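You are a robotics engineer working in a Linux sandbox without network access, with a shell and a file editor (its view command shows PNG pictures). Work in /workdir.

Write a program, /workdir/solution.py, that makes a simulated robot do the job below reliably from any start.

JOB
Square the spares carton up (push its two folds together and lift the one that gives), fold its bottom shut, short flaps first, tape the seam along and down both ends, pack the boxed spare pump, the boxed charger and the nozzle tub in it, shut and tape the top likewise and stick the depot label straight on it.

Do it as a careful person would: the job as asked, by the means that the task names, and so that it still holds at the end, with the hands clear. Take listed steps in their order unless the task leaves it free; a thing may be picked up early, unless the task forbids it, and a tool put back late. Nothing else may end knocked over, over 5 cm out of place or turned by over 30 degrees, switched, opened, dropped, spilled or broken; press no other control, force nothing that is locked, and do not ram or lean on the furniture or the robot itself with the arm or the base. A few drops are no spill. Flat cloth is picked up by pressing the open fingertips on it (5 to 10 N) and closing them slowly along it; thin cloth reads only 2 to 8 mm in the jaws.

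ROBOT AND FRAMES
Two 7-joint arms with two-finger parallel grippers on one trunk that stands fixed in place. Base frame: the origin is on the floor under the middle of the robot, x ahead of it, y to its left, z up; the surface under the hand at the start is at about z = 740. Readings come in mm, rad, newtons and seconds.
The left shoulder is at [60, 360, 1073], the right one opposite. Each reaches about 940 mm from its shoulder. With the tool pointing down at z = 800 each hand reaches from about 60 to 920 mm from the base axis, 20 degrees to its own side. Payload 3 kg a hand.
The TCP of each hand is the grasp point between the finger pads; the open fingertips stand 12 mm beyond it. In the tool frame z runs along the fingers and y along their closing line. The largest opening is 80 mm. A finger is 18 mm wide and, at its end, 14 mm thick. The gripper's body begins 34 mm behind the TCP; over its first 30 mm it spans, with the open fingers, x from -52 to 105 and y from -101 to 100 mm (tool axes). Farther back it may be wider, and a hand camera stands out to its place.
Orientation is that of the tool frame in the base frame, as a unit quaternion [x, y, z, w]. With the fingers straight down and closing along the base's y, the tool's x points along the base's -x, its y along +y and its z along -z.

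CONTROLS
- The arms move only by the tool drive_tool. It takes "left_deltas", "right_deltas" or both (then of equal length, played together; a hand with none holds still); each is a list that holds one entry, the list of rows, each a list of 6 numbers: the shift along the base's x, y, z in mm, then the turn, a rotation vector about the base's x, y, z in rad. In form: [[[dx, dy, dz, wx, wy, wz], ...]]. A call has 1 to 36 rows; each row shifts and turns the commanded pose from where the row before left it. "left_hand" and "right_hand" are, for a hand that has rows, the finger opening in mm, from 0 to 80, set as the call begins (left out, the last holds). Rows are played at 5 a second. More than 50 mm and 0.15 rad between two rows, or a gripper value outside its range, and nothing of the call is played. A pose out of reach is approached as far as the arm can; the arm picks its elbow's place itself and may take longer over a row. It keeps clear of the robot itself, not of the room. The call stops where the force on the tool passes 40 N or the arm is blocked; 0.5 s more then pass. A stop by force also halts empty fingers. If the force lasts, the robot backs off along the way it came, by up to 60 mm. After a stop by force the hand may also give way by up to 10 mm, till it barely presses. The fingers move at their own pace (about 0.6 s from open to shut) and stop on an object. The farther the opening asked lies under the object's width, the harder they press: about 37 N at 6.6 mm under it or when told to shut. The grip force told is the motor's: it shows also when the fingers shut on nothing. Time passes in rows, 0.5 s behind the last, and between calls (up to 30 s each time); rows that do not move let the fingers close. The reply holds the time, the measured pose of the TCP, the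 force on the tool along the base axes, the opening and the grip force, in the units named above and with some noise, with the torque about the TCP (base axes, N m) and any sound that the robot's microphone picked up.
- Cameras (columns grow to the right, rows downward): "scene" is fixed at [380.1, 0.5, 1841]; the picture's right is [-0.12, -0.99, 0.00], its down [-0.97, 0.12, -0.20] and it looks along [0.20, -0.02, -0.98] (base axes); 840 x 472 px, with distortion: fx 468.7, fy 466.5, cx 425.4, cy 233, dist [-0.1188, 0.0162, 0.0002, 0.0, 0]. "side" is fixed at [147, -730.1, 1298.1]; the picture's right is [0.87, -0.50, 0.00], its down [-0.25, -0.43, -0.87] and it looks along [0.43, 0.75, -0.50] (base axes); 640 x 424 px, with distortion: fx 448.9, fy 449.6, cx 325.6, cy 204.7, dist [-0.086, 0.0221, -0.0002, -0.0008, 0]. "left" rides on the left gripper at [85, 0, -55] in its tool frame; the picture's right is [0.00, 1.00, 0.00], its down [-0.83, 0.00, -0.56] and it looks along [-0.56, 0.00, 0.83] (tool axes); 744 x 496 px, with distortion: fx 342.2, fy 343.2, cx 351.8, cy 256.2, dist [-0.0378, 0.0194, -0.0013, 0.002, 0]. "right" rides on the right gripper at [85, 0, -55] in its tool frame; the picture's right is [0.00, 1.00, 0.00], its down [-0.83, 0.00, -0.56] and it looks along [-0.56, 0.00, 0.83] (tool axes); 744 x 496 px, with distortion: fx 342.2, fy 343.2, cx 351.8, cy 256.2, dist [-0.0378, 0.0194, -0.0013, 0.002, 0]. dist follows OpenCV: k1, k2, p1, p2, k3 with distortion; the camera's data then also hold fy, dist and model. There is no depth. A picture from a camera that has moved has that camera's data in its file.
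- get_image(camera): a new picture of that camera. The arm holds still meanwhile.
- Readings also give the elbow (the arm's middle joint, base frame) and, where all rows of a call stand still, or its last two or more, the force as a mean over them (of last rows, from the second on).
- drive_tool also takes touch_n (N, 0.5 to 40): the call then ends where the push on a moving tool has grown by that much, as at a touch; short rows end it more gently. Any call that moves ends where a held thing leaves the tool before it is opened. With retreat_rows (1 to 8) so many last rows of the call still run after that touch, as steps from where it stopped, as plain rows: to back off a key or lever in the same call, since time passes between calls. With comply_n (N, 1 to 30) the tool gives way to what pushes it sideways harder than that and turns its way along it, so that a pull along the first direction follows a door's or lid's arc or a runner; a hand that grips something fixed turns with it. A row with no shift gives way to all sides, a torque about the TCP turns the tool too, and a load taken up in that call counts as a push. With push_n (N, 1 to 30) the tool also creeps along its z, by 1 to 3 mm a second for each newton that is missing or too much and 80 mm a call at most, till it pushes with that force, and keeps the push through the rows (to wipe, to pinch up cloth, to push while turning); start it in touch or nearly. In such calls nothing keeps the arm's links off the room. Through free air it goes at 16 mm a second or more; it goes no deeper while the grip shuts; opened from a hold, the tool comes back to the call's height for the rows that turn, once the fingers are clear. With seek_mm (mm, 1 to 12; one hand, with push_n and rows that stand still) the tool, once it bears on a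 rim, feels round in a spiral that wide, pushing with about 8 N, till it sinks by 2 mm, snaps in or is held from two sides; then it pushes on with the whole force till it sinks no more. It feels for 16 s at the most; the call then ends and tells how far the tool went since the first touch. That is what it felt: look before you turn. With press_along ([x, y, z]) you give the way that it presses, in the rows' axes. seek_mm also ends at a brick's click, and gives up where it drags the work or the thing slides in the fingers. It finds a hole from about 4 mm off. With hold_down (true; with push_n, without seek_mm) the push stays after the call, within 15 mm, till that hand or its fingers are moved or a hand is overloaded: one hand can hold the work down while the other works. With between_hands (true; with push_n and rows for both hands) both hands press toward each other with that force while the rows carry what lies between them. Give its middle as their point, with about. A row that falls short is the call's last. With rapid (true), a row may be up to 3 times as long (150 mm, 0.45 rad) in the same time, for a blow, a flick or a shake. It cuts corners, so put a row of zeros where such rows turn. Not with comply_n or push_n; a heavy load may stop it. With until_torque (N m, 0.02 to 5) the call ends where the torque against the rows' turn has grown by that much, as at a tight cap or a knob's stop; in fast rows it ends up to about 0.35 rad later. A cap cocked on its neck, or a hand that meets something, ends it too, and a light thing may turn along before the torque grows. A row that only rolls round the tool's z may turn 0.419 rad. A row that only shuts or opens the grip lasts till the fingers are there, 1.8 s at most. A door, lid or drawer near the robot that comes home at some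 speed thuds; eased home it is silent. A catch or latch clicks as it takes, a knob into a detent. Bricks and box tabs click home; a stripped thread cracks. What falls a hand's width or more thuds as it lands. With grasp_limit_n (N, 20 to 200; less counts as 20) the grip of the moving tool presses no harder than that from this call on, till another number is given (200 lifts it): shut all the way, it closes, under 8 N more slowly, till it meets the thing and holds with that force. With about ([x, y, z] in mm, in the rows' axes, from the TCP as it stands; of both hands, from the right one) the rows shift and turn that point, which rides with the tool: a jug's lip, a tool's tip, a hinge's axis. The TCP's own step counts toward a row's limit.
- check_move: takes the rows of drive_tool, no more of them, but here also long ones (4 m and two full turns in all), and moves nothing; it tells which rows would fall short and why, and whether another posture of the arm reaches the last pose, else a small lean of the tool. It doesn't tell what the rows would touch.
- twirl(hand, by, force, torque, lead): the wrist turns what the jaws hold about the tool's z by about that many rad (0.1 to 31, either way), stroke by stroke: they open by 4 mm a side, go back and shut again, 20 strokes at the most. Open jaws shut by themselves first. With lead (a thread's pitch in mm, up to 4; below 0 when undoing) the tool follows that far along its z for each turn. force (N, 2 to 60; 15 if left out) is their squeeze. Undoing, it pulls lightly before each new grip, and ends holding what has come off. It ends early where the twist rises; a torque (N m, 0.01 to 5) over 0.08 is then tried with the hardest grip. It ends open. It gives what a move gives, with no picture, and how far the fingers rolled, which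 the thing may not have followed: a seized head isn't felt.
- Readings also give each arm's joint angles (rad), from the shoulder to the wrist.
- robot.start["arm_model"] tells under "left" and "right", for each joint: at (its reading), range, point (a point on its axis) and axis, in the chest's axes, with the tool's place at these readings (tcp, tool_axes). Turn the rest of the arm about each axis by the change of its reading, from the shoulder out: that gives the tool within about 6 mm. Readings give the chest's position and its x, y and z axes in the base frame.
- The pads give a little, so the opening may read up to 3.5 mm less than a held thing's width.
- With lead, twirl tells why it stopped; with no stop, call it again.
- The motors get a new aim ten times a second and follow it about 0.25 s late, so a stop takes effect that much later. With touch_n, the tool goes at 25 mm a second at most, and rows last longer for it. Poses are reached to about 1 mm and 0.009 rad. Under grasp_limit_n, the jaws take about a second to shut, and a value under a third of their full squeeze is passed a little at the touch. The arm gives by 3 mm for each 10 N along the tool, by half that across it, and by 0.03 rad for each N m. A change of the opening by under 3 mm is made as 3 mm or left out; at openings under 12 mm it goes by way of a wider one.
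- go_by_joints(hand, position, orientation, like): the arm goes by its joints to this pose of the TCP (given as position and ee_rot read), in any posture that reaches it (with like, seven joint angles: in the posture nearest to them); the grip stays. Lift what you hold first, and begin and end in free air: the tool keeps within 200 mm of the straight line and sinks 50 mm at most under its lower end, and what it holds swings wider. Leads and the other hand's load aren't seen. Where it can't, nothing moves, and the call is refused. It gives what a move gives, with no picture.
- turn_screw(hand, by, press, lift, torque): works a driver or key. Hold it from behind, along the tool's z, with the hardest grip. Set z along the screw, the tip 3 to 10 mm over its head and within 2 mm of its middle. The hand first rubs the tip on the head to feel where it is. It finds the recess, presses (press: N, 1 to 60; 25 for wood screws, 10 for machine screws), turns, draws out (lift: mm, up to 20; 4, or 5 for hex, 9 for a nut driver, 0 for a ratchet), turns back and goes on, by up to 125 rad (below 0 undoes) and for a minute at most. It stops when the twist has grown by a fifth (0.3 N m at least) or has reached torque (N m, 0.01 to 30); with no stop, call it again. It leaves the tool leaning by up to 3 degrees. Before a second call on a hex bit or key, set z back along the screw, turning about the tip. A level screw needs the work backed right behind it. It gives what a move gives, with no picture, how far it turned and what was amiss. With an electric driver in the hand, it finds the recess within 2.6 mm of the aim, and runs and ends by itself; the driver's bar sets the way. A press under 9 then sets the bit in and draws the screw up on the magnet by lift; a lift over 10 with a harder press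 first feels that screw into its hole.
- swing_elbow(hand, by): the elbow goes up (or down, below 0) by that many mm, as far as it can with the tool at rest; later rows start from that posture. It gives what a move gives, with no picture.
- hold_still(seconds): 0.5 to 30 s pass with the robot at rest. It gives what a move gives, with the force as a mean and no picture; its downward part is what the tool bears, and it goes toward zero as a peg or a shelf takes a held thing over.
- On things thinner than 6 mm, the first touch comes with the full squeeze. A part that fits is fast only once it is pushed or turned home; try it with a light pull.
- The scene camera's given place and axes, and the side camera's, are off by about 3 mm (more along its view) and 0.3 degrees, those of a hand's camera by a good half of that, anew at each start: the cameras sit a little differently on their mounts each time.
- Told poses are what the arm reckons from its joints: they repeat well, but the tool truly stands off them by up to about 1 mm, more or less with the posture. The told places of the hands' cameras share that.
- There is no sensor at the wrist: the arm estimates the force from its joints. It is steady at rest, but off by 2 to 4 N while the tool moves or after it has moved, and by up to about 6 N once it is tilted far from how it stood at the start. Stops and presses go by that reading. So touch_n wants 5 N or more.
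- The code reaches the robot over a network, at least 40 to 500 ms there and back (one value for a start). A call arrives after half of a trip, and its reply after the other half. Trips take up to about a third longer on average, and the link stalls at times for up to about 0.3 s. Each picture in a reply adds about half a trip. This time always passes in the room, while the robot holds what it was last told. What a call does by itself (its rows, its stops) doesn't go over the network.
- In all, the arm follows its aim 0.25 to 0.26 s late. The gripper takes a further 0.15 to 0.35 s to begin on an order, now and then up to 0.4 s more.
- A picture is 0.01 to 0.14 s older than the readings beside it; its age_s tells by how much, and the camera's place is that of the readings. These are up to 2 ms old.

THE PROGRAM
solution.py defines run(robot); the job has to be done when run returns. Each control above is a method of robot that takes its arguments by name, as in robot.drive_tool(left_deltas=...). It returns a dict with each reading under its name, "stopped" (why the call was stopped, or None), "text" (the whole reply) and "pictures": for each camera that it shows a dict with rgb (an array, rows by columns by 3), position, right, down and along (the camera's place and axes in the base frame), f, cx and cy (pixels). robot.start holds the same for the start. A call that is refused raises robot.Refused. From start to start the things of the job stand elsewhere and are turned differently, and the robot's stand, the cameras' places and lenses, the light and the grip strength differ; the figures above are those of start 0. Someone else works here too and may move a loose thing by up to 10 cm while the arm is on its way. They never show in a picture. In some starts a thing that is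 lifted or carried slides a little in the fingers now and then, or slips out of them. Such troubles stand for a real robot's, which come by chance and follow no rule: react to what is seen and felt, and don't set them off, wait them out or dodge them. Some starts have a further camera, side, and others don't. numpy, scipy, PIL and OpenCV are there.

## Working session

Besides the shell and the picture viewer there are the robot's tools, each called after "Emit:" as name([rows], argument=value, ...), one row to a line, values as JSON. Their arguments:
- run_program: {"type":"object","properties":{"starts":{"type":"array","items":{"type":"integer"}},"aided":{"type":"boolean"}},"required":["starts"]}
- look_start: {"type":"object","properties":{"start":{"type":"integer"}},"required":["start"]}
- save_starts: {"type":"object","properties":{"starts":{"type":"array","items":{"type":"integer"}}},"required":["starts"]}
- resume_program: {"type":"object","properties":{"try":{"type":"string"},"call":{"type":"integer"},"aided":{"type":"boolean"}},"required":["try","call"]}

Start 0 reads:
time: 0.0
left_position: [506.5, 233.0, 1039.4]
left_ee_rot: [0.001, 1.0, 0.0, 0.0]
left_contact_force: [0.0, 0.0, 0.0]
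left_ft_torque: [0.0, 0.0, 0.0]
left_gripper_width: 79.9
left_grip_force: 0.0
left_joint angles: [0.164, -0.213, 0.108, 2.395, 0.028, 0.96, 0.255]
left_elbow: [71.9, 349.1, 1398.8]
right_position: [575.8, -182.5, 1045.1]
right_ee_rot: [0.001, 1.0, 0.0, 0.0]
right_contact_force: [0.0, 0.0, 0.0]
right_ft_torque: [0.0, 0.0, 0.0]
right_gripper_width: 79.9
right_grip_force: 0.1
right_joint angles: [0.257, 0.021, 0.077, 2.114, -0.002, 1.007, 0.335]
right_elbow: [143.8, -331.0, 1387.1]
chest position: [-0.1, -0.2, 1072.8]
chest axes: [[1.0, -0.0004, 0.0], [0.0004, 1.0, 0.0], [0.0, 0.0, 1.0]]
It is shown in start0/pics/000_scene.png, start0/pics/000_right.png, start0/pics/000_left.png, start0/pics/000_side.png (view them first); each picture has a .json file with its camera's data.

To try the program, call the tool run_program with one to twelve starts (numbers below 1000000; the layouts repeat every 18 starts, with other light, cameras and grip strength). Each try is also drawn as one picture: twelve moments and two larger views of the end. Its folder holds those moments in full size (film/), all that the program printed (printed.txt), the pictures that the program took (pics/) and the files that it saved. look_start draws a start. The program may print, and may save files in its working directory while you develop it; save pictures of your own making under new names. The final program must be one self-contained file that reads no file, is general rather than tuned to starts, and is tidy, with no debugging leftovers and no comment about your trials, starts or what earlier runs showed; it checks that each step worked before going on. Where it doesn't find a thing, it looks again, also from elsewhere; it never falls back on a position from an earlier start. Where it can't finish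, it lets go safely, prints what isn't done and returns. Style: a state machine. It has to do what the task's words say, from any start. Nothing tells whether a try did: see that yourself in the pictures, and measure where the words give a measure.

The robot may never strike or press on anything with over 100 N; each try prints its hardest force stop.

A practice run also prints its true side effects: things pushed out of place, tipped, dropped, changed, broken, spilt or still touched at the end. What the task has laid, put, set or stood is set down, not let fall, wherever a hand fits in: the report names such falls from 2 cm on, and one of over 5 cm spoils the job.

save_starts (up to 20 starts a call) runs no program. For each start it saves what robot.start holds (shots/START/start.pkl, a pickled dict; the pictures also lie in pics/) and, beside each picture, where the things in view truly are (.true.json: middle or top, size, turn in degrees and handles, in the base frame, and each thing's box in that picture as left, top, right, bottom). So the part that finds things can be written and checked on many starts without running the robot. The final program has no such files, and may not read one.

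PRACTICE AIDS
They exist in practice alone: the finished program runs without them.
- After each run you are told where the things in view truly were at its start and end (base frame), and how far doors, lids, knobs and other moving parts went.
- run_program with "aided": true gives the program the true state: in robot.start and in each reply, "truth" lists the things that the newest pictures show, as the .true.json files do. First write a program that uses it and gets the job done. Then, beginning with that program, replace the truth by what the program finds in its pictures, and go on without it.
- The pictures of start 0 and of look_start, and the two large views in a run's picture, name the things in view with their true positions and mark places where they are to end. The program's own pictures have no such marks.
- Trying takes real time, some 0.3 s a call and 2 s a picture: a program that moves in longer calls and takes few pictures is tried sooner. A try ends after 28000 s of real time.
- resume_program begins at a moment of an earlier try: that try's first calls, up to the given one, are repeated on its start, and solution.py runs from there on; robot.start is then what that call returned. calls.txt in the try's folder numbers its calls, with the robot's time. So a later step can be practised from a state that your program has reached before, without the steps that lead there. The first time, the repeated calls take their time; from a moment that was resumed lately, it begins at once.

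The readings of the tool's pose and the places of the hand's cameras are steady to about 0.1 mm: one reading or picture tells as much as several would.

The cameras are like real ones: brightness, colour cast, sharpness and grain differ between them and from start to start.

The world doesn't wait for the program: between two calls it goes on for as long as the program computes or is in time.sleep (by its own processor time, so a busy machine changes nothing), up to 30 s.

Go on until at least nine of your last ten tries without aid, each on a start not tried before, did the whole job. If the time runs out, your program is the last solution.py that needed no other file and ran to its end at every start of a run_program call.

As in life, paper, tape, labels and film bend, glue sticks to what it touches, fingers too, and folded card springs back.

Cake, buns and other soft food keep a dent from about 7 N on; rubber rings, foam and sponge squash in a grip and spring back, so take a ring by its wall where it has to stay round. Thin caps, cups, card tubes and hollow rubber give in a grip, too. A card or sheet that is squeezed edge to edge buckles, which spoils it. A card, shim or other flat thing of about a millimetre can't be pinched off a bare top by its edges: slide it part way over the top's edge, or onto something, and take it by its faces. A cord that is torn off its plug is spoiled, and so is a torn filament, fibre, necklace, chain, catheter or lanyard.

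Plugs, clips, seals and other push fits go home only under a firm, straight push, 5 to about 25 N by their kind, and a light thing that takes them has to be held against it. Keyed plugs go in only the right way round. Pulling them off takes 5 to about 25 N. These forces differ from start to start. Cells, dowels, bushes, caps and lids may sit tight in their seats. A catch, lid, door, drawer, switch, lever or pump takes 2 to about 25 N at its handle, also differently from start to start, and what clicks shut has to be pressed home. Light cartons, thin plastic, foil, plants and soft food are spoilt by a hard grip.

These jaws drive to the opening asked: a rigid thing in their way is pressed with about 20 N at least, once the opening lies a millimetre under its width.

```bash
cd /workdir; ls -laR . | head -50; cat start0/pics/*.json; nproc; free -g; python3 -V
```

```text
.:
total 16
drwxr-xr-x  4 agent agent 4096 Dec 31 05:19 .
drwxr-xr-x 22 root  root  4096 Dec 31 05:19 ..
drwxr-xr-x  2 agent agent 4096 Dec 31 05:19 pics
drwxr-xr-x  3 agent agent 4096 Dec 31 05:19 start0

./pics:
total 8
drwxr-xr-x 2 agent agent 4096 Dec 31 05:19 .
drwxr-xr-x 4 agent agent 4096 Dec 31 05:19 ..

./start0:
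total 12
drwxr-xr-x 3 agent agent 4096 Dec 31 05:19 .
drwxr-xr-x 4 agent agent 4096 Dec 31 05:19 ..
drwxr-xr-x 2 agent agent 4096 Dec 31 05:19 pics

./start0/pics:
total 1872
drwxr-xr-x 2 agent agent   4096 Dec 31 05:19 .
drwxr-xr-x 3 agent agent   4096 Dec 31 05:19 ..
-rw-r--r-- 1 agent agent    272 Jan  1  1970 000_left.json
-rw-r--r-- 1 agent agent 538016 Jan  1  1970 000_left.png
-rw-r--r-- 1 agent agent    271 Jan  1  1970 000_right.json
-rw-r--r-- 1 agent agent 472760 Jan  1  1970 000_right.png
-rw-r--r-- 1 agent agent    268 Jan  1  1970 000_scene.json
-rw-r--r-- 1 agent agent 498579 Jan  1  1970 000_scene.png
-rw-r--r-- 1 agent agent    275 Jan  1  1970 000_side.json
-rw-r--r-- 1 agent agent 374990 Jan  1  1970 000_side.png
{"position": [421.9, 233.6, 1095.3], "right": [0.0014, 1.0, 0.0001], "down": [0.8276, -0.0012, 0.5614], "along": [0.5614, -0.0007, -0.8276], "f": 342.2, "cx": 351.8, "cy": 256.2, "fy": 343.2, "dist": [-0.0378, 0.0194, -0.0013, 0.002, 0], "model": "radial", "age_s": 0.044}{"position": [490.9, -181.5, 1100.4], "right": [0.0025, 1.0, 0.0007], "down": [0.827, -0.0024, 0.5623], "along": [0.5623, -0.0008, -0.827], "f": 342.2, "cx": 351.8, "cy": 256.2, "fy": 343.2, "dist": [-0.0378, 0.0194, -0.0013, 0.002, 0], "model": "radial", "age_s": 0.035}{"position": [380.1, 0.5, 1841.0], "right": [-0.1179, -0.993, 0.0], "down": [-0.973, 0.1155, -0.1998], "along": [0.1984, -0.0235, -0.9798], "f": 468.7, "cx": 425.4, "cy": 233.0, "fy": 466.5, "dist": [-0.1188, 0.0162, 0.0002, 0.0, 0], "model": "radial", "age_s": 0.053}{"position": [147.0, -730.1, 1298.1], "right": [0.868, -0.4966, 0.0], "down": [-0.2472, -0.4322, -0.8672], "along": [0.4306, 0.7528, -0.4979], "f": 448.9, "cx": 325.6, "cy": 204.7, "fy": 449.6, "dist": [-0.086, 0.0221, -0.0002, -0.0008, 0], "model":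 "radial", "age_s": 0.063}2
               total        used        free      shared  buff/cache   available
Mem:               3           0           3           0           0           3
Swap:              0           0           0
Python 3.13.15
```

View /workdir/start0/pics/000_scene.png

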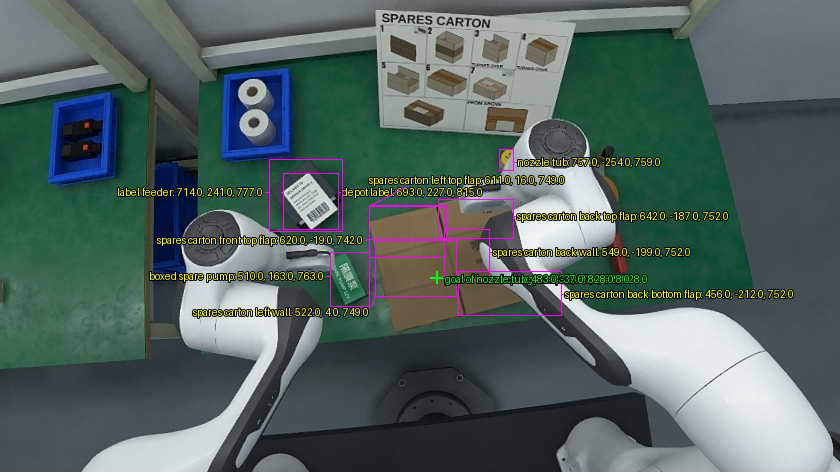

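View /workdir/start0/pics/000_side.png

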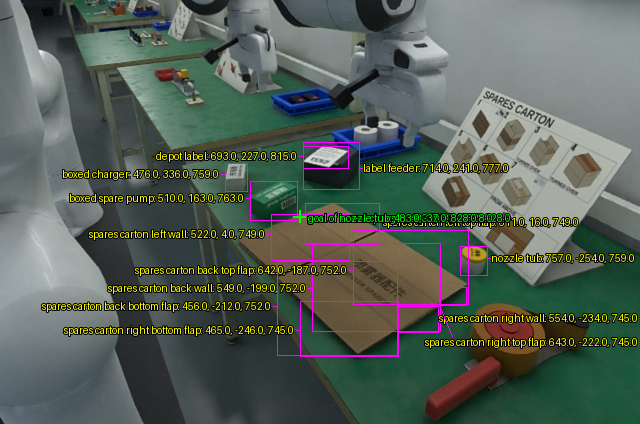

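View /workdir/start0/pics/000_left.png

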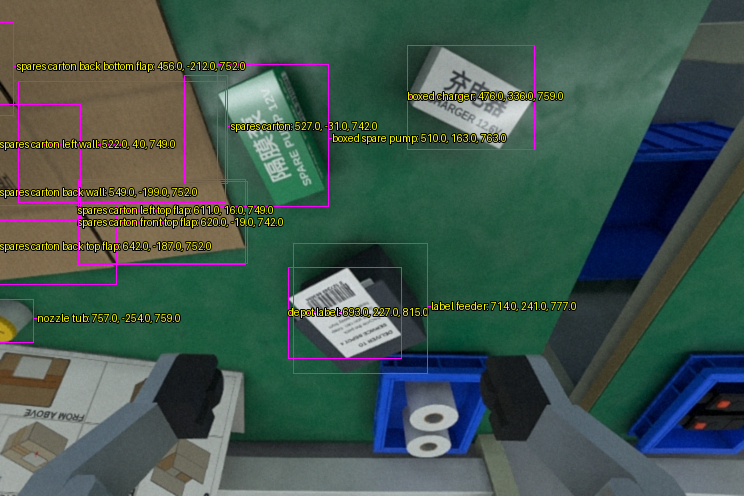

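View /workdir/start0/pics/000_right.png

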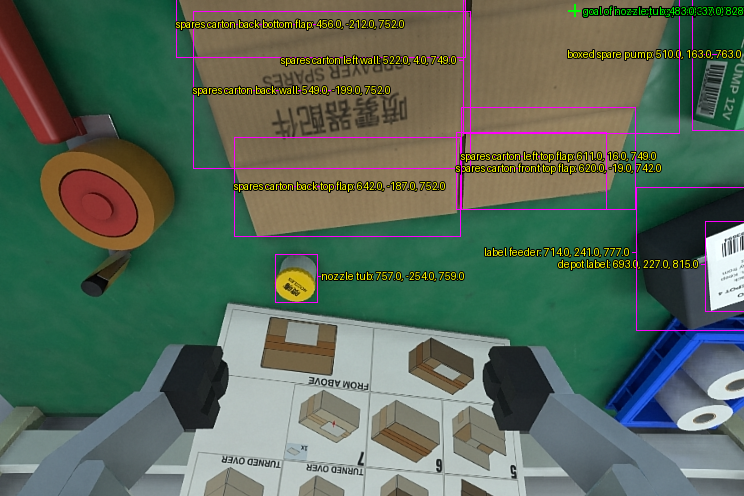

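Emit:
save_starts(starts=[0,1,2,3,4,5,6,7,8,9,10,11,12,13,14,15,16,17])

```text
shots/0: start.pkl, pics/000_scene.true.json, pics/000_right.true.json, pics/000_left.true.json, pics/000_side.true.json
shots/1: start.pkl, pics/000_scene.true.json, pics/000_right.true.json, pics/000_left.true.json, pics/000_side.true.json
shots/2: start.pkl, pics/000_scene.true.json, pics/000_right.true.json, pics/000_left.true.json, pics/000_side.true.json
shots/3: start.pkl, pics/000_scene.true.json, pics/000_right.true.json, pics/000_left.true.json, pics/000_side.true.json
shots/4: start.pkl, pics/000_scene.true.json, pics/000_right.true.json, pics/000_left.true.json, pics/000_side.true.json
shots/5: start.pkl, pics/000_scene.true.json, pics/000_right.true.json, pics/000_left.true.json, pics/000_side.true.json
shots/6: start.pkl, pics/000_scene.true.json, pics/000_right.true.json, pics/000_left.true.json, pics/000_side.true.json
shots/7: start.pkl, pics/000_scene.true.json, pics/000_right.true.json, pics/000_left.true.json, pics/000_side.true.json
shots/8: start.pkl, pics/000_scene.true.json, pics/000_right.true.json, pics/000_left.true.json, pics/000_side.true.json
shots/9: start.pkl, pics/000_scene.true.json, pics/000_right.true.json, pics/000_left.true.json, pics/000_side.true.json
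shots/10: start.pkl, pics/000_scene.true.json, pics/000_right.true.json, pics/000_left.true.json, pics/000_side.true.json
shots/11: start.pkl, pics/000_scene.true.json, pics/000_right.true.json, pics/000_left.true.json, pics/000_side.true.json
shots/12: start.pkl, pics/000_scene.true.json, pics/000_right.true.json, pics/000_left.true.json, pics/000_side.true.json
shots/13: start.pkl, pics/000_scene.true.json, pics/000_right.true.json, pics/000_left.true.json, pics/000_side.true.json
shots/14: start.pkl, pics/000_scene.true.json, pics/000_right.true.json, pics/000_left.true.json, pics/000_side.true.json
shots/15: start.pkl, pics/000_scene.true.json, pics/000_right.true.json, pics/000_left.true.json, pics/000_side.true.json
shots/16: start.pkl, pics/000_scene.true.json, pics/000_right.true.json, pics/000_left.true.json, pics/000_side.true.json
shots/17: start.pkl, pics/000_scene.true.json, pics/000_right.true.json, pics/000_left.true.json, pics/000_side.true.json
```

```bash
cd /workdir; ls shots/0 shots/0/pics; cat shots/0/pics/000_side.true.json; echo; python3 -c "
import pickle
d=pickle.load(open('shots/0/start.pkl','rb'))
for k,v in d.items():
    if k=='pictures':
        for c,p in v.items(): print(c,{a:(b.shape if hasattr(b,'shape') else b) for a,b in p.items()})
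    else: print(k,v)
"; pip list 2>/dev/null
```

```text
shots/0:
pics
start.pkl

shots/0/pics:
000_left.json
000_left.png
000_left.true.json
000_right.json
000_right.png
000_right.true.json
000_scene.json
000_scene.png
000_scene.true.json
000_side.json
000_side.png
000_side.true.json
{"time_s": 0.0, "things": [{"name": "spares carton", "centre": [527.0, -31.0, 742.0], "size": [240.0, 101.0, 4.0], "yaw": -82.0, "tilt": 0, "foot_top_z": [740.0, 743.0]}, {"name": "boxed spare pump", "centre": [510.0, 163.0, 763.0], "size": [110.0, 52.0, 46.0], "yaw": -160.0, "tilt": 0, "foot_top_z": [740.0, 786.0], "box": [250, 181, 297, 220]}, {"name": "spares carton inside", "top": [483.0, -37.0, 828.0], "size": [228.0, 158.0], "yaw": -82.0}, {"name": "boxed charger", "centre": [476.0, 336.0, 759.0], "size": [92.0, 48.0, 38.0], "yaw": 66.0, "tilt": 0, "foot_top_z": [740.0, 778.0], "box": [225, 163, 247, 191]}, {"name": "nozzle tub", "centre": [757.0, -254.0, 759.0], "size": [49.0, 49.0, 38.0], "yaw": -135.0, "tilt": 0, "foot_top_z": [740.0, 778.0], "box": [460, 246, 487, 275]}, {"name": "depot label", "centre": [693.0, 227.0, 815.0], "size": [76.0, 114.0, 0.0], "yaw": -57.0, "tilt": 0, "foot_top_z": [814.0, 816.0], "box": [303, 146, 348, 168]}, {"name": "spares carton back wall", "centre": [549.0, -199.0, 752.0], "moves": "turns", "axis": [-0.99, -0.13, 0.0], "pivot": [565.0, -318.0, 750.0], "now": 178.0, "shut_open": [90.0, 0.0], "box": [312, 243, 440, 331]}, {"name": "spares carton back top flap", "centre": [642.0, -187.0, 752.0], "handles": [[677.0, -182.0, 752.0]], "moves": "turns", "axis": [-0.13, 0.99, 0.0], "pivot": [600.0, -193.0, 752.0], "now": 0.0, "shut_open": [90.0, 0.0], "box": [353, 230, 468, 304]}, {"name": "spares carton right wall", "centre": [554.0, -234.0, 745.0], "moves":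 "turns", "axis": [-0.99, -0.13, 0.0], "pivot": [543.0, -150.0, 743.0], "now": 2.0, "shut_open": [90.0, 0.0], "box": [398, 306, 438, 332]}, {"name": "spares carton right top flap", "centre": [643.0, -222.0, 745.0], "handles": [[678.0, -218.0, 745.0]], "moves": "turns", "axis": [0.13, -0.99, 0.03], "pivot": [600.0, -228.0, 745.0], "now": -0.0, "shut_open": [90.0, 0.0], "box": [439, 287, 466, 305]}, {"name": "spares carton back bottom flap", "centre": [456.0, -212.0, 752.0], "handles": [[427.0, -255.0, 752.0]], "moves": "turns", "axis": [0.13, -0.99, 0.0], "pivot": [499.0, -206.0, 752.0], "now": 0.0, "shut_open": [90.0, 0.0], "box": [277, 261, 397, 355]}, {"name": "spares carton right bottom flap", "centre": [465.0, -246.0, 745.0], "handles": [[427.0, -224.0, 744.0]], "moves": "turns", "axis": [-0.13, 0.99, -0.03], "pivot": [508.0, -240.0, 745.0], "now": -0.0, "shut_open": [90.0, 0.0], "box": [300, 301, 398, 356]}, {"name": "label feeder", "centre": [714.0, 241.0, 777.0], "size": [120.0, 118.0, 75.0], "yaw": -57.0, "tilt": 0, "foot_top_z": [740.0, 815.0], "box": [303, 142, 359, 189]}, {"name": "spares carton front top flap", "centre": [620.0, -19.0, 742.0], "handles": [[654.0, -14.0, 742.0]], "moves": "turns", "axis": [0.13, -0.99, 0.0], "pivot": [577.0, -24.0, 742.0], "now": 0.0, "shut_open": [90.0, 0.0]}, {"name": "spares carton left wall", "centre": [522.0, 4.0, 749.0], "moves": "turns", "axis": [-0.99, -0.13, 0.0], "pivot": [533.0, -81.0, 750.0], "now": 2.0, "shut_open": [90.0, 0.0], "box": [271, 214, 349, 260]}, {"name": "spares carton left top flap", "centre": [611.0, 16.0, 749.0], "handles": [[646.0, 20.0, 749.0]], "moves": "turns", "axis": [-0.13, 0.99, -0.03], "pivot": [568.0, 10.0, 749.0], "now": 0.0, "shut_open": [90.0, 0.0], "box": [305, 203, 379, 244]}]}
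stopped None
text time: 0.0
left_position: [506.5, 233.0, 1039.4]
left_ee_rot: [0.001, 1.0, 0.0, 0.0]
left_contact_force: [0.0, 0.0, 0.0]
left_ft_torque: [0.0, 0.0, 0.0]
left_gripper_width: 79.9
left_grip_force: 0.0
left_joint angles: [0.164, -0.213, 0.108, 2.395, 0.028, 0.96, 0.255]
left_elbow: [71.9, 349.1, 1398.8]
right_position: [575.8, -182.5, 1045.1]
right_ee_rot: [0.001, 1.0, 0.0, 0.0]
right_contact_force: [0.0, 0.0, 0.0]
right_ft_torque: [0.0, 0.0, 0.0]
right_gripper_width: 79.9
right_grip_force: 0.1
right_joint angles: [0.257, 0.021, 0.077, 2.114, -0.002, 1.007, 0.335]
right_elbow: [143.8, -331.0, 1387.1]
chest position: [-0.1, -0.2, 1072.8]
chest axes: [[1.0, -0.0004, 0.0], [0.0004, 1.0, 0.0], [0.0, 0.0, 1.0]]
time 0.0
left_position [506.5, 233.0, 1039.4]
left_ee_rot [0.001, 1.0, 0.0, 0.0]
left_contact_force [0.0, 0.0, 0.0]
left_ft_torque [0.0, 0.0, 0.0]
left_gripper_width 79.9
left_grip_force 0.0
left_joint angles [0.164, -0.213, 0.108, 2.395, 0.028, 0.96, 0.255]
left_elbow [71.9, 349.1, 1398.8]
right_position [575.8, -182.5, 1045.1]
right_ee_rot [0.001, 1.0, 0.0, 0.0]
right_contact_force [0.0, 0.0, 0.0]
right_ft_torque [0.0, 0.0, 0.0]
right_gripper_width 79.9
right_grip_force 0.1
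right_joint angles [0.257, 0.021, 0.077, 2.114, -0.002, 1.007, 0.335]
right_elbow [143.8, -331.0, 1387.1]
chest position [-0.1, -0.2, 1072.8]
chest axes [[1.0, -0.0004, 0.0], [0.0004, 1.0, 0.0], [0.0, 0.0, 1.0]]
scene {'position': (3,), 'right': (3,), 'down': (3,), 'along': (3,), 'f': 468.7, 'cx': 425.4, 'cy': 233.0, 'fy': 466.5, 'dist': (5,), 'model': 'radial', 'age_s': 0.053, 'rgb': (472, 840, 3)}
right {'position': (3,), 'right': (3,), 'down': (3,), 'along': (3,), 'f': 342.2, 'cx': 351.8, 'cy': 256.2, 'fy': 343.2, 'dist': (5,), 'model': 'radial', 'age_s': 0.035, 'rgb': (496, 744, 3)}
left {'position': (3,), 'right': (3,), 'down': (3,), 'along': (3,), 'f': 342.2, 'cx': 351.8, 'cy': 256.2, 'fy': 343.2, 'dist': (5,), 'model': 'radial', 'age_s': 0.044, 'rgb': (496, 744, 3)}
side {'position': (3,), 'right': (3,), 'down': (3,), 'along': (3,), 'f': 448.9, 'cx': 325.6, 'cy': 204.7, 'fy': 449.6, 'dist': (5,), 'model': 'radial', 'age_s': 0.063, 'rgb': (424, 640, 3)}
arm_model {'left': {'at': [0.16476, -0.2131, 0.10891, 2.39407, 0.02845, 0.95976, 0.25447], 'range': [[-2.86234, 2.86234], [-1.72788, 1.72788], [-2.86234, 2.86234], [0.10472, 3.03687], [-2.86234, 2.86234], [-0.57596, 3.12414], [-3.64774, 2.07694]], 'point': [[60.0, 360.0, 0.0], [60.0, 360.0, 0.0], [-5.9, 371.0, 308.9], [71.7, 349.0, 326.2], [421.2, 255.4, 173.4], [421.2, 255.4, 173.4], [506.3, 233.2, 66.4]], 'axis': [[0.0, 0.0, -1.0], [0.1641, 0.9865, 0.0], [0.2086, -0.0347, -0.9774], [0.2679, 0.9632, 0.023], [-0.7925, 0.2067, 0.5738], [0.2521, 0.9677, -0.0003], [0.0003, 0.0003, 1.0]], 'slides': [False, False, False, False, False, False, False], 'tcp': [506.3, 233.2, -33.6], 'tool_axes': [[-1.0, 0.0005, 0.0003], [0.0005, 1.0, -0.0003], [-0.0003, -0.0003, -1.0]]}, 'right': {'at': [0.25569, 0.02059, 0.07662, 2.11272, -0.00175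, 1.00775, 0.33493], 'range': [[-2.86234, 2.86234], [-1.72788, 1.72788], [-2.86234, 2.86234], [0.10472, 3.03687], [-2.86234, 2.86234], [-0.57596, 3.12414], [-3.64774, 2.07694]], 'point': [[60.0, -360.0, 0.0], [60.0, -360.0, 0.0], [66.3, -358.3, 315.9], [144.3, -331.4, 314.2], [492.9, -210.9, 179.2], [492.9, -210.9, 179.2], [576.1, -182.1, 72.2]], 'axis': [[0.0, 0.0, 1.0], [-0.2529, 0.9675, 0.0], [0.02, 0.0052, 0.9998], [-0.3262, 0.9453, 0.0016], [0.7993, 0.2767, -0.5334], [-0.3271, 0.945, 0.0], [0.0004, 0.0002, -1.0]], 'slides': [False, False, False, False, False, False, False], 'tcp': [576.1, -182.1, -27.8], 'tool_axes': [[-1.0, 0.0017, -0.0004], [0.0016, 1.0, 0.0002], [0.0004, 0.0002, -1.0]]}}
```

```bash
cd /workdir; python3 -c "
import json,glob
for s in range(18):
    T={}
    for f in glob.glob(f'shots/{s}/pics/*.true.json'):
        for t in json.load(open(f))['things']: T[t['name']]=t
    print('---',s)
    for n,t in T.items():
        if 'flap' in n: continue
        print('  ',n,{k:v for k,v in t.items() if k not in('name','box','moves','shut_open','tilt')})
" | cut -c1-230
python3 -c "
import numpy,scipy,cv2,PIL;print(numpy.__version__,scipy.__version__,cv2.__version__)
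try:
  import matplotlib; print('mpl')
except Exception as e: print(e)
try:
  import mujoco; print('mj')
except Exception as e: print(e)
"; which gcc g++ cc; df -h /workdir
```

```text
--- 0
   spares carton {'centre': [527.0, -31.0, 742.0], 'size': [240.0, 101.0, 4.0], 'yaw': -82.0, 'foot_top_z': [740.0, 743.0]}
   boxed spare pump {'centre': [510.0, 163.0, 763.0], 'size': [110.0, 52.0, 46.0], 'yaw': -160.0, 'foot_top_z': [740.0, 786.0]}
   spares carton inside {'top': [483.0, -37.0, 828.0], 'size': [228.0, 158.0], 'yaw': -82.0}
   boxed charger {'centre': [476.0, 336.0, 759.0], 'size': [92.0, 48.0, 38.0], 'yaw': 66.0, 'foot_top_z': [740.0, 778.0]}
   nozzle tub {'centre': [757.0, -254.0, 759.0], 'size': [49.0, 49.0, 38.0], 'yaw': -135.0, 'foot_top_z': [740.0, 778.0]}
   depot label {'centre': [693.0, 227.0, 815.0], 'size': [76.0, 114.0, 0.0], 'yaw': -57.0, 'foot_top_z': [814.0, 816.0]}
   spares carton back wall {'centre': [549.0, -199.0, 752.0], 'axis': [-0.99, -0.13, 0.0], 'pivot': [565.0, -318.0, 750.0], 'now': 178.0}
   spares carton right wall {'centre': [554.0, -234.0, 745.0], 'axis': [-0.99, -0.13, 0.0], 'pivot': [543.0, -150.0, 743.0], 'now': 2.0}
   label feeder {'centre': [714.0, 241.0, 777.0], 'size': [120.0, 118.0, 75.0], 'yaw': -57.0, 'foot_top_z': [740.0, 815.0]}
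   spares carton left wall {'centre': [522.0, 4.0, 749.0], 'axis': [-0.99, -0.13, 0.0], 'pivot': [533.0, -81.0, 750.0], 'now': 2.0}
--- 1
   spares carton {'centre': [561.0, -194.0, 742.0], 'size': [240.0, 101.0, 4.0], 'yaw': -91.0, 'foot_top_z': [740.0, 743.0]}
   boxed spare pump {'centre': [461.0, 114.0, 763.0], 'size': [110.0, 52.0, 46.0], 'yaw': -61.0, 'foot_top_z': [740.0, 786.0]}
   spares carton inside {'top': [516.0, -193.0, 828.0], 'size': [228.0, 158.0], 'yaw': -91.0}
   boxed charger {'centre': [592.0, 45.0, 759.0], 'size': [92.0, 48.0, 38.0], 'yaw': -126.0, 'foot_top_z': [740.0, 778.0]}
   nozzle tub {'centre': [777.0, -110.0, 759.0], 'size': [49.0, 49.0, 38.0], 'yaw': 144.0, 'foot_top_z': [740.0, 778.0]}
   depot label {'centre': [770.0, 47.0, 815.0], 'size': [76.0, 114.0, 0.0], 'yaw': -66.0, 'foot_top_z': [814.0, 816.0]}
   spares carton back wall {'centre': [558.0, -363.0, 752.0], 'axis': [-1.0, 0.01, 0.0], 'pivot': [556.0, -483.0, 750.0], 'now': 178.0}
   spares carton left wall {'centre': [561.0, -159.0, 749.0], 'axis': [-1.0, 0.01, 0.0], 'pivot': [560.0, -244.0, 750.0], 'now': 2.0}
   label feeder {'centre': [793.0, 58.0, 777.0], 'size': [120.0, 118.0, 75.0], 'yaw': -66.0, 'foot_top_z': [740.0, 815.0]}
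   label roll {'centre': [908.0, 256.0, 778.0], 'size': [70.0, 70.0, 62.0], 'yaw': -91.0, 'foot_top_z': [747.0, 809.0]}
--- 2
   spares carton {'centre': [610.0, -65.0, 742.0], 'size': [240.0, 101.0, 4.0], 'yaw': -90.0, 'foot_top_z': [740.0, 743.0]}
   boxed spare pump {'centre': [562.0, 158.0, 763.0], 'size': [110.0, 52.0, 46.0], 'yaw': -128.0, 'foot_top_z': [740.0, 786.0]}
   spares carton inside {'top': [565.0, -65.0, 828.0], 'size': [228.0, 158.0], 'yaw': -90.0}
   boxed charger {'centre': [599.0, 303.0, 759.0], 'size': [92.0, 48.0, 38.0], 'yaw': -70.0, 'foot_top_z': [740.0, 778.0]}
   nozzle tub {'centre': [787.0, -53.0, 759.0], 'size': [49.0, 49.0, 38.0], 'yaw': 13.0, 'foot_top_z': [740.0, 778.0]}
   depot label {'centre': [740.0, 185.0, 815.0], 'size': [76.0, 114.0, 0.0], 'yaw': -90.0, 'foot_top_z': [814.0, 816.0]}
   spares carton back wall {'centre': [610.0, -235.0, 752.0], 'axis': [-1.0, 0.0, 0.0], 'pivot': [610.0, -355.0, 750.0], 'now': 178.0}
   spares carton right wall {'centre': [610.0, -270.0, 745.0], 'axis': [-1.0, 0.0, 0.0], 'pivot': [610.0, -185.0, 743.0], 'now': 2.0}
   spares carton left wall {'centre': [610.0, -30.0, 749.0], 'axis': [-1.0, 0.0, 0.0], 'pivot': [610.0, -115.0, 750.0], 'now': 2.0}
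--- 3
   spares carton {'centre': [579.0, -118.0, 742.0], 'size': [240.0, 101.0, 4.0], 'yaw': -64.0, 'foot_top_z': [740.0, 743.0]}
   boxed spare pump {'centre': [487.0, 130.0, 763.0], 'size': [110.0, 52.0, 46.0], 'yaw': -142.0, 'foot_top_z': [740.0, 786.0]}
   spares carton inside {'top': [539.0, -138.0, 828.0], 'size': [228.0, 158.0], 'yaw': -64.0}
   boxed charger {'centre': [709.0, 242.0, 759.0], 'size': [92.0, 48.0, 38.0], 'yaw': -141.0, 'foot_top_z': [740.0, 778.0]}
   nozzle tub {'centre': [833.0, -87.0, 759.0], 'size': [49.0, 49.0, 38.0], 'yaw': -158.0, 'foot_top_z': [740.0, 778.0]}
   depot label {'centre': [745.0, 87.0, 815.0], 'size': [76.0, 114.0, 0.0], 'yaw': -75.0, 'foot_top_z': [814.0, 816.0]}
   label feeder {'centre': [770.0, 94.0, 777.0], 'size': [120.0, 118.0, 75.0], 'yaw': -75.0, 'foot_top_z': [740.0, 815.0]}
   spares carton left wall {'centre': [563.0, -87.0, 749.0], 'axis': [-0.9, -0.44, 0.0], 'pivot': [601.0, -163.0, 750.0], 'now': 2.0}
   spares carton back wall {'centre': [655.0, -271.0, 752.0], 'axis': [-0.9, -0.44, 0.0], 'pivot': [708.0, -378.0, 750.0], 'now': 178.0}
   spares carton right wall {'centre': [670.0, -302.0, 745.0], 'axis': [-0.9, -0.44, 0.0], 'pivot': [632.0, -226.0, 743.0], 'now': 2.0}
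--- 4
   boxed spare pump {'centre': [473.0, 117.0, 763.0], 'size': [110.0, 52.0, 46.0], 'yaw': 123.0, 'foot_top_z': [740.0, 786.0]}
   spares carton inside {'top': [464.0, -147.0, 828.0], 'size': [228.0, 158.0], 'yaw': -64.0}
   boxed charger {'centre': [464.0, 274.0, 759.0], 'size': [92.0, 48.0, 38.0], 'yaw': -158.0, 'foot_top_z': [740.0, 778.0]}
   nozzle tub {'centre': [723.0, -50.0, 759.0], 'size': [49.0, 49.0, 38.0], 'yaw': -28.0, 'foot_top_z': [740.0, 778.0]}
   depot label {'centre': [653.0, 165.0, 815.0], 'size': [76.0, 114.0, 0.0], 'yaw': -109.0, 'foot_top_z': [814.0, 816.0]}
   label feeder {'centre': [678.0, 157.0, 777.0], 'size': [120.0, 118.0, 75.0], 'yaw': -109.0, 'foot_top_z': [740.0, 815.0]}
   spares carton back wall {'centre': [580.0, -279.0, 752.0], 'axis': [-0.89, -0.45, 0.0], 'pivot': [634.0, -386.0, 750.0], 'now': 178.0}
   spares carton right wall {'centre': [596.0, -310.0, 745.0], 'axis': [-0.89, -0.45, 0.0], 'pivot': [558.0, -234.0, 743.0], 'now': 2.0}
   spares carton left wall {'centre': [489.0, -95.0, 749.0], 'axis': [-0.89, -0.45, 0.0], 'pivot': [527.0, -171.0, 750.0], 'now': 2.0}
--- 5
   spares carton {'centre': [588.0, -165.0, 742.0], 'size': [240.0, 101.0, 4.0], 'yaw': -84.0, 'foot_top_z': [740.0, 743.0]}
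   boxed spare pump {'centre': [594.0, 57.0, 763.0], 'size': [110.0, 52.0, 46.0], 'yaw': 169.0, 'foot_top_z': [740.0, 786.0]}
   spares carton inside {'top': [544.0, -170.0, 828.0], 'size': [228.0, 158.0], 'yaw': -84.0}
   boxed charger {'centre': [563.0, 164.0, 759.0], 'size': [92.0, 48.0, 38.0], 'yaw': -2.0, 'foot_top_z': [740.0, 778.0]}
   nozzle tub {'centre': [813.0, -372.0, 759.0], 'size': [49.0, 49.0, 38.0], 'yaw': -23.0, 'foot_top_z': [740.0, 778.0]}
   depot label {'centre': [784.0, 44.0, 815.0], 'size': [76.0, 114.0, 0.0], 'yaw': -68.0, 'foot_top_z': [814.0, 816.0]}
   spares carton back wall {'centre': [606.0, -334.0, 752.0], 'axis': [-0.99, -0.11, 0.0], 'pivot': [619.0, -453.0, 750.0], 'now': 178.0}
   spares carton right wall {'centre': [610.0, -369.0, 745.0], 'axis': [-0.99, -0.11, 0.0], 'pivot': [601.0, -284.0, 743.0], 'now': 2.0}
   red tape gun {'centre': [665.0, -618.0, 769.0], 'size': [307.0, 125.0, 58.0], 'yaw': 28.0, 'foot_top_z': [740.0, 798.0], 'handles': [[590.0, -677.0, 769.0]]}
   spares carton left wall {'centre': [584.0, -130.0, 749.0], 'axis': [-0.99, -0.11, 0.0], 'pivot': [593.0, -215.0, 750.0], 'now': 2.0}
--- 6
   spares carton {'centre': [682.0, -116.0, 742.0], 'size': [240.0, 101.0, 4.0], 'yaw': -116.0, 'foot_top_z': [740.0, 743.0]}
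   boxed spare pump {'centre': [475.0, 37.0, 763.0], 'size': [110.0, 52.0, 46.0], 'yaw': -11.0, 'foot_top_z': [740.0, 786.0]}
   spares carton inside {'top': [641.0, -97.0, 828.0], 'size': [228.0, 158.0], 'yaw': -116.0}
   boxed charger {'centre': [476.0, 232.0, 759.0], 'size': [92.0, 48.0, 38.0], 'yaw': 160.0, 'foot_top_z': [740.0, 778.0]}
   nozzle tub {'centre': [774.0, -387.0, 759.0], 'size': [49.0, 49.0, 38.0], 'yaw': -60.0, 'foot_top_z': [740.0, 778.0]}
   depot label {'centre': [626.0, 118.0, 815.0], 'size': [76.0, 114.0, 0.0], 'yaw': -77.0, 'foot_top_z': [814.0, 816.0]}
   label feeder {'centre': [651.0, 124.0, 777.0], 'size': [120.0, 118.0, 75.0], 'yaw': -77.0, 'foot_top_z': [740.0, 815.0]}
   spares carton back wall {'centre': [608.0, -269.0, 752.0], 'axis': [-0.9, 0.43, 0.0], 'pivot': [556.0, -377.0, 750.0], 'now': 178.0}
   spares carton right wall {'centre': [593.0, -301.0, 745.0], 'axis': [-0.9, 0.43, 0.0], 'pivot': [630.0, -224.0, 743.0], 'now': 2.0}
   spares carton left wall {'centre': [697.0, -84.0, 749.0], 'axis': [-0.9, 0.43, 0.0], 'pivot': [660.0, -161.0, 750.0], 'now': 2.0}
--- 7
   spares carton {'centre': [585.0, -116.0, 742.0], 'size': [240.0, 101.0, 4.0], 'yaw': -102.0, 'foot_top_z': [740.0, 743.0]}
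   boxed spare pump {'centre': [533.0, 88.0, 763.0], 'size': [110.0, 52.0, 46.0], 'yaw': 69.0, 'foot_top_z': [740.0, 786.0]}
   spares carton inside {'top': [542.0, -106.0, 828.0], 'size': [228.0, 158.0], 'yaw': -102.0}
   boxed charger {'centre': [553.0, 234.0, 759.0], 'size': [92.0, 48.0, 38.0], 'yaw': 150.0, 'foot_top_z': [740.0, 778.0]}
   nozzle tub {'centre': [822.0, -265.0, 759.0], 'size': [49.0, 49.0, 38.0], 'yaw': 65.0, 'foot_top_z': [740.0, 778.0]}
   depot label {'centre': [712.0, 200.0, 815.0], 'size': [76.0, 114.0, 0.0], 'yaw': -108.0, 'foot_top_z': [814.0, 816.0]}
   spares carton back wall {'centre': [549.0, -282.0, 752.0], 'axis': [-0.98, 0.21, 0.0], 'pivot': [524.0, -399.0, 750.0], 'now': 178.0}
   spares carton left wall {'centre': [593.0, -81.0, 749.0], 'axis': [-0.98, 0.21, 0.0], 'pivot': [575.0, -164.0, 750.0], 'now': 2.0}
   label feeder {'centre': [736.0, 192.0, 777.0], 'size': [120.0, 118.0, 75.0], 'yaw': -108.0, 'foot_top_z': [740.0, 815.0]}
   red tape gun {'centre': [654.0, -548.0, 769.0], 'size': [307.0, 125.0, 58.0], 'yaw': 16.0, 'foot_top_z': [740.0, 798.0], 'handles': [[569.0, -590.0, 769.0]]}
--- 8
   spares carton {'centre': [576.0, -133.0, 742.0], 'size': [240.0, 101.0, 4.0], 'yaw': -76.0, 'foot_top_z': [740.0, 743.0]}
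   boxed spare pump {'centre': [502.0, 95.0, 763.0], 'size': [110.0, 52.0, 46.0], 'yaw': 134.0, 'foot_top_z': [740.0, 786.0]}
   spares carton inside {'top': [533.0, -144.0, 828.0], 'size': [228.0, 158.0], 'yaw': -76.0}
   boxed charger {'centre': [686.0, 117.0, 759.0], 'size': [92.0, 48.0, 38.0], 'yaw': 119.0, 'foot_top_z': [740.0, 778.0]}
   nozzle tub {'centre': [784.0, -77.0, 759.0], 'size': [49.0, 49.0, 38.0], 'yaw': -27.0, 'foot_top_z': [740.0, 778.0]}
   depot label {'centre': [828.0, 88.0, 815.0], 'size': [76.0, 114.0, 0.0], 'yaw': -90.0, 'foot_top_z': [814.0, 816.0]}
   spares carton back wall {'centre': [618.0, -298.0, 752.0], 'axis': [-0.97, -0.25, 0.0], 'pivot': [648.0, -414.0, 750.0], 'now': 178.0}
   spares carton left wall {'centre': [567.0, -99.0, 749.0], 'axis': [-0.97, -0.25, 0.0], 'pivot': [588.0, -181.0, 750.0], 'now': 2.0}
   spares carton right wall {'centre': [627.0, -332.0, 745.0], 'axis': [-0.97, -0.25, 0.0], 'pivot': [606.0, -249.0, 743.0], 'now': 2.0}
--- 9
   spares carton {'centre': [580.0, -140.0, 742.0], 'size': [240.0, 101.0, 4.0], 'yaw': -94.0, 'foot_top_z': [740.0, 743.0]}
   boxed spare pump {'centre': [470.0, 117.0, 763.0], 'size': [110.0, 52.0, 46.0], 'yaw': 96.0, 'foot_top_z': [740.0, 786.0]}
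   spares carton inside {'top': [535.0, -137.0, 828.0], 'size': [228.0, 158.0], 'yaw': -94.0}
   boxed charger {'centre': [584.0, 188.0, 759.0], 'size': [92.0, 48.0, 38.0], 'yaw': 28.0, 'foot_top_z': [740.0, 778.0]}
   nozzle tub {'centre': [836.0, -208.0, 759.0], 'size': [49.0, 49.0, 38.0], 'yaw': 76.0, 'foot_top_z': [740.0, 778.0]}
   depot label {'centre': [704.0, 157.0, 815.0], 'size': [76.0, 114.0, 0.0], 'yaw': -112.0, 'foot_top_z': [814.0, 816.0]}
   label feeder {'centre': [729.0, 148.0, 777.0], 'size': [120.0, 118.0, 75.0], 'yaw': -112.0, 'foot_top_z': [740.0, 815.0]}
   spares carton left wall {'centre': [582.0, -105.0, 749.0], 'axis': [-1.0, 0.07, 0.0], 'pivot': [576.0, -190.0, 750.0], 'now': 2.0}
   spares carton back wall {'centre': [568.0, -310.0, 752.0], 'axis': [-1.0, 0.07, 0.0], 'pivot': [559.0, -430.0, 750.0], 'now': 178.0}
   spares carton right wall {'centre': [565.0, -345.0, 745.0], 'axis': [-1.0, 0.07, 0.0], 'pivot': [571.0, -260.0, 743.0], 'now': 2.0}
--- 10
   spares carton {'centre': [673.0, -68.0, 742.0], 'size': [240.0, 101.0, 4.0], 'yaw': -89.0, 'foot_top_z': [740.0, 743.0]}
   boxed spare pump {'centre': [656.0, 327.0, 763.0], 'size': [110.0, 52.0, 46.0], 'yaw': -80.0, 'foot_top_z': [740.0, 786.0]}
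   spares carton inside {'top': [629.0, -69.0, 828.0], 'size': [228.0, 158.0], 'yaw': -89.0}
   boxed charger {'centre': [547.0, 339.0, 759.0], 'size': [92.0, 48.0, 38.0], 'yaw': 9.0, 'foot_top_z': [740.0, 778.0]}
   nozzle tub {'centre': [837.0, -241.0, 759.0], 'size': [49.0, 49.0, 38.0], 'yaw': -174.0, 'foot_top_z': [740.0, 778.0]}
   depot label {'centre': [659.0, 138.0, 815.0], 'size': [76.0, 114.0, 0.0], 'yaw': -85.0, 'foot_top_z': [814.0, 816.0]}
   label feeder {'centre': [685.0, 140.0, 777.0], 'size': [120.0, 118.0, 75.0], 'yaw': -85.0, 'foot_top_z': [740.0, 815.0]}
   spares carton back wall {'centre': [677.0, -238.0, 752.0], 'axis': [-1.0, -0.02, 0.0], 'pivot': [679.0, -358.0, 750.0], 'now': 178.0}
   spares carton left wall {'centre': [672.0, -33.0, 749.0], 'axis': [-1.0, -0.02, 0.0], 'pivot': [674.0, -118.0, 750.0], 'now': 2.0}
   spares carton right wall {'centre': [678.0, -273.0, 745.0], 'axis': [-1.0, -0.02, 0.0], 'pivot': [676.0, -188.0, 743.0], 'now': 2.0}
--- 11
   spares carton {'centre': [589.0, -133.0, 742.0], 'size': [240.0, 101.0, 4.0], 'yaw': -76.0, 'foot_top_z': [740.0, 743.0]}
   boxed spare pump {'centre': [528.0, 69.0, 763.0], 'size': [110.0, 52.0, 46.0], 'yaw': -168.0, 'foot_top_z': [740.0, 786.0]}
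   spares carton inside {'top': [546.0, -143.0, 828.0], 'size': [228.0, 158.0], 'yaw': -76.0}
   boxed charger {'centre': [530.0, 209.0, 759.0], 'size': [92.0, 48.0, 38.0], 'yaw': -66.0, 'foot_top_z': [740.0, 778.0]}
   nozzle tub {'centre': [822.0, -215.0, 759.0], 'size': [49.0, 49.0, 38.0], 'yaw': 66.0, 'foot_top_z': [740.0, 778.0]}
   depot label {'centre': [799.0, 106.0, 815.0], 'size': [76.0, 114.0, 0.0], 'yaw': -65.0, 'foot_top_z': [814.0, 816.0]}
   spares carton back wall {'centre': [629.0, -298.0, 752.0], 'axis': [-0.97, -0.24, 0.0], 'pivot': [657.0, -414.0, 750.0], 'now': 178.0}
   label feeder {'centre': [823.0, 117.0, 777.0], 'size': [120.0, 118.0, 75.0], 'yaw': -65.0, 'foot_top_z': [740.0, 815.0]}
   spares carton left wall {'centre': [581.0, -99.0, 749.0], 'axis': [-0.97, -0.24, 0.0], 'pivot': [601.0, -181.0, 750.0], 'now': 2.0}
   red tape gun {'centre': [693.0, -507.0, 769.0], 'size': [307.0, 125.0, 58.0], 'yaw': 13.0, 'foot_top_z': [740.0, 798.0], 'handles': [[605.0, -544.0, 769.0]]}
--- 12
   spares carton {'centre': [664.0, -154.0, 742.0], 'size': [240.0, 101.0, 4.0], 'yaw': -92.0, 'foot_top_z': [740.0, 743.0]}
   boxed spare pump {'centre': [531.0, 89.0, 763.0], 'size': [110.0, 52.0, 46.0], 'yaw': -53.0, 'foot_top_z': [740.0, 786.0]}
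   spares carton inside {'top': [619.0, -152.0, 828.0], 'size': [228.0, 158.0], 'yaw': -92.0}
   boxed charger {'centre': [663.0, 155.0, 759.0], 'size': [92.0, 48.0, 38.0], 'yaw': 98.0, 'foot_top_z': [740.0, 778.0]}
   nozzle tub {'centre': [847.0, -250.0, 759.0], 'size': [49.0, 49.0, 38.0], 'yaw': 65.0, 'foot_top_z': [740.0, 778.0]}
   depot label {'centre': [772.0, 83.0, 815.0], 'size': [76.0, 114.0, 0.0], 'yaw': -95.0, 'foot_top_z': [814.0, 816.0]}
   spares carton back wall {'centre': [658.0, -324.0, 752.0], 'axis': [-1.0, 0.04, 0.0], 'pivot': [654.0, -444.0, 750.0], 'now': 178.0}
   spares carton right wall {'centre': [657.0, -359.0, 745.0], 'axis': [-1.0, 0.04, 0.0], 'pivot': [660.0, -274.0, 743.0], 'now': 2.0}
   spares carton left wall {'centre': [665.0, -119.0, 749.0], 'axis': [-1.0, 0.04, 0.0], 'pivot': [662.0, -204.0, 750.0], 'now': 2.0}
--- 13
   spares carton {'centre': [603.0, -125.0, 742.0], 'size': [240.0, 101.0, 4.0], 'yaw': -55.0, 'foot_top_z': [740.0, 743.0]}
   boxed spare pump {'centre': [465.0, 84.0, 763.0], 'size': [110.0, 52.0, 46.0], 'yaw': -88.0, 'foot_top_z': [740.0, 786.0]}
   spares carton inside {'top': [566.0, -151.0, 828.0], 'size': [228.0, 158.0], 'yaw': -55.0}
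   boxed charger {'centre': [709.0, 176.0, 759.0], 'size': [92.0, 48.0, 38.0], 'yaw': 41.0, 'foot_top_z': [740.0, 778.0]}
   nozzle tub {'centre': [808.0, -62.0, 759.0], 'size': [49.0, 49.0, 38.0], 'yaw': 94.0, 'foot_top_z': [740.0, 778.0]}
   depot label {'centre': [818.0, 116.0, 815.0], 'size': [76.0, 114.0, 0.0], 'yaw': -80.0, 'foot_top_z': [814.0, 816.0]}
   spares carton back wall {'centre': [700.0, -265.0, 752.0], 'axis': [-0.82, -0.57, 0.0], 'pivot': [768.0, -363.0, 750.0], 'now': 178.0}
   spares carton left wall {'centre': [583.0, -97.0, 749.0], 'axis': [-0.82, -0.57, 0.0], 'pivot': [631.0, -166.0, 750.0], 'now': 2.0}
   label feeder {'centre': [843.0, 121.0, 777.0], 'size': [120.0, 118.0, 75.0], 'yaw': -80.0, 'foot_top_z': [740.0, 815.0]}
--- 14
   spares carton {'centre': [560.0, -165.0, 742.0], 'size': [240.0, 101.0, 4.0], 'yaw': -90.0, 'foot_top_z': [740.0, 743.0]}
   boxed spare pump {'centre': [515.0, 214.0, 763.0], 'size': [110.0, 52.0, 46.0], 'yaw': 6.0, 'foot_top_z': [740.0, 786.0]}
   spares carton inside {'top': [515.0, -165.0, 828.0], 'size': [228.0, 158.0], 'yaw': -90.0}
   boxed charger {'centre': [455.0, 34.0, 759.0], 'size': [92.0, 48.0, 38.0], 'yaw': 98.0, 'foot_top_z': [740.0, 778.0]}
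   nozzle tub {'centre': [796.0, -187.0, 759.0], 'size': [49.0, 49.0, 38.0], 'yaw': -113.0, 'foot_top_z': [740.0, 778.0]}
   depot label {'centre': [690.0, 85.0, 815.0], 'size': [76.0, 114.0, 0.0], 'yaw': -90.0, 'foot_top_z': [814.0, 816.0]}
   spares carton back wall {'centre': [560.0, -335.0, 752.0], 'axis': [-1.0, 0.0, 0.0], 'pivot': [560.0, -455.0, 750.0], 'now': 178.0}
   label feeder {'centre': [716.0, 85.0, 777.0], 'size': [120.0, 118.0, 75.0], 'yaw': -90.0, 'foot_top_z': [740.0, 815.0]}
   spares carton right wall {'centre': [560.0, -370.0, 745.0], 'axis': [-1.0, 0.0, 0.0], 'pivot': [560.0, -285.0, 743.0], 'now': 2.0}
   spares carton left wall {'centre': [560.0, -130.0, 749.0], 'axis': [-1.0, 0.0, 0.0], 'pivot': [560.0, -215.0, 750.0], 'now': 2.0}
--- 15
   spares carton {'centre': [617.0, -126.0, 742.0], 'size': [240.0, 101.0, 4.0], 'yaw': -68.0, 'foot_top_z': [740.0, 743.0]}
   boxed spare pump {'centre': [564.0, 96.0, 763.0], 'size': [110.0, 52.0, 46.0], 'yaw': 160.0, 'foot_top_z': [740.0, 786.0]}
   spares carton inside {'top': [575.0, -143.0, 828.0], 'size': [228.0, 158.0], 'yaw': -68.0}
   boxed charger {'centre': [722.0, 159.0, 759.0], 'size': [92.0, 48.0, 38.0], 'yaw': 67.0, 'foot_top_z': [740.0, 778.0]}
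   nozzle tub {'centre': [864.0, 17.0, 759.0], 'size': [49.0, 49.0, 38.0], 'yaw': -11.0, 'foot_top_z': [740.0, 778.0]}
   depot label {'centre': [823.0, 128.0, 815.0], 'size': [76.0, 114.0, 0.0], 'yaw': -81.0, 'foot_top_z': [814.0, 816.0]}
   spares carton back wall {'centre': [681.0, -283.0, 752.0], 'axis': [-0.92, -0.38, 0.0], 'pivot': [727.0, -394.0, 750.0], 'now': 178.0}
   spares carton left wall {'centre': [603.0, -93.0, 749.0], 'axis': [-0.92, -0.38, 0.0], 'pivot': [636.0, -172.0, 750.0], 'now': 2.0}
   red tape gun {'centre': [697.0, -520.0, 769.0], 'size': [307.0, 125.0, 58.0], 'yaw': 33.0, 'foot_top_z': [740.0, 798.0], 'handles': [[629.0, -586.0, 769.0]]}
--- 16
   spares carton {'centre': [610.0, -107.0, 742.0], 'size': [240.0, 101.0, 4.0], 'yaw': -84.0, 'foot_top_z': [740.0, 743.0]}
   boxed spare pump {'centre': [620.0, 175.0, 763.0], 'size': [110.0, 52.0, 46.0], 'yaw': -1.0, 'foot_top_z': [740.0, 786.0]}
   spares carton inside {'top': [566.0, -111.0, 828.0], 'size': [228.0, 158.0], 'yaw': -84.0}
   boxed charger {'centre': [563.0, 286.0, 759.0], 'size': [92.0, 48.0, 38.0], 'yaw': -125.0, 'foot_top_z': [740.0, 778.0]}
   nozzle tub {'centre': [803.0, -146.0, 759.0], 'size': [49.0, 49.0, 38.0], 'yaw': 87.0, 'foot_top_z': [740.0, 778.0]}
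   depot label {'centre': [767.0, 147.0, 815.0], 'size': [76.0, 114.0, 0.0], 'yaw': -79.0, 'foot_top_z': [814.0, 816.0]}
   spares carton left wall {'centre': [606.0, -72.0, 749.0], 'axis': [-1.0, -0.1, 0.0], 'pivot': [615.0, -156.0, 750.0], 'now': 2.0}
   spares carton back wall {'centre': [627.0, -276.0, 752.0], 'axis': [-1.0, -0.1, 0.0], 'pivot': [639.0, -395.0, 750.0], 'now': 178.0}
   spares carton right wall {'centre': [630.0, -311.0, 745.0], 'axis': [-1.0, -0.1, 0.0], 'pivot': [622.0, -226.0, 743.0], 'now': 2.0}
   label feeder {'centre': [793.0, 152.0, 777.0], 'size': [120.0, 118.0, 75.0], 'yaw': -79.0, 'foot_top_z': [740.0, 815.0]}
--- 17
   spares carton {'centre': [654.0, -130.0, 742.0], 'size': [240.0, 101.0, 4.0], 'yaw': -66.0, 'foot_top_z': [740.0, 743.0]}
   boxed spare pump {'centre': [505.0, 96.0, 763.0], 'size': [110.0, 52.0, 46.0], 'yaw': -56.0, 'foot_top_z': [740.0, 786.0]}
   spares carton inside {'top': [613.0, -148.0, 828.0], 'size': [228.0, 158.0], 'yaw': -66.0}
   boxed charger {'centre': [563.0, 239.0, 759.0], 'size': [92.0, 48.0, 38.0], 'yaw': 66.0, 'foot_top_z': [740.0, 778.0]}
   nozzle tub {'centre': [878.0, -17.0, 759.0], 'size': [49.0, 49.0, 38.0], 'yaw': 66.0, 'foot_top_z': [740.0, 778.0]}
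   depot label {'centre': [746.0, 140.0, 815.0], 'size': [76.0, 114.0, 0.0], 'yaw': -115.0, 'foot_top_z': [814.0, 816.0]}
   spares carton left wall {'centre': [640.0, -98.0, 749.0], 'axis': [-0.91, -0.4, 0.0], 'pivot': [674.0, -176.0, 750.0], 'now': 2.0}
   spares carton back wall {'centre': [723.0, -285.0, 752.0], 'axis': [-0.91, -0.4, 0.0], 'pivot': [771.0, -395.0, 750.0], 'now': 178.0}
   spares carton right wall {'centre': [737.0, -318.0, 745.0], 'axis': [-0.91, -0.4, 0.0], 'pivot': [703.0, -240.0, 743.0], 'now': 2.0}
   label feeder {'centre': [769.0, 129.0, 777.0], 'size': [120.0, 118.0, 75.0], 'yaw': -115.0, 'foot_top_z': [740.0, 815.0]}
2.3.5 1.16.1 4.12.0
No module named 'matplotlib'
mj
Filesystem      Size  Used Avail Use% Mounted on
/dev/vda        252G  1.5G   80G   2% /which: no gcc in (/usr/local/sbin:/usr/local/bin:/usr/sbin:/usr/bin:/sbin:/bin)
which: no g++ in (/usr/local/sbin:/usr/local/bin:/usr/sbin:/usr/bin:/sbin:/bin)
which: no cc in (/usr/local/sbin:/usr/local/bin:/usr/sbin:/usr/bin:/sbin:/bin)
```

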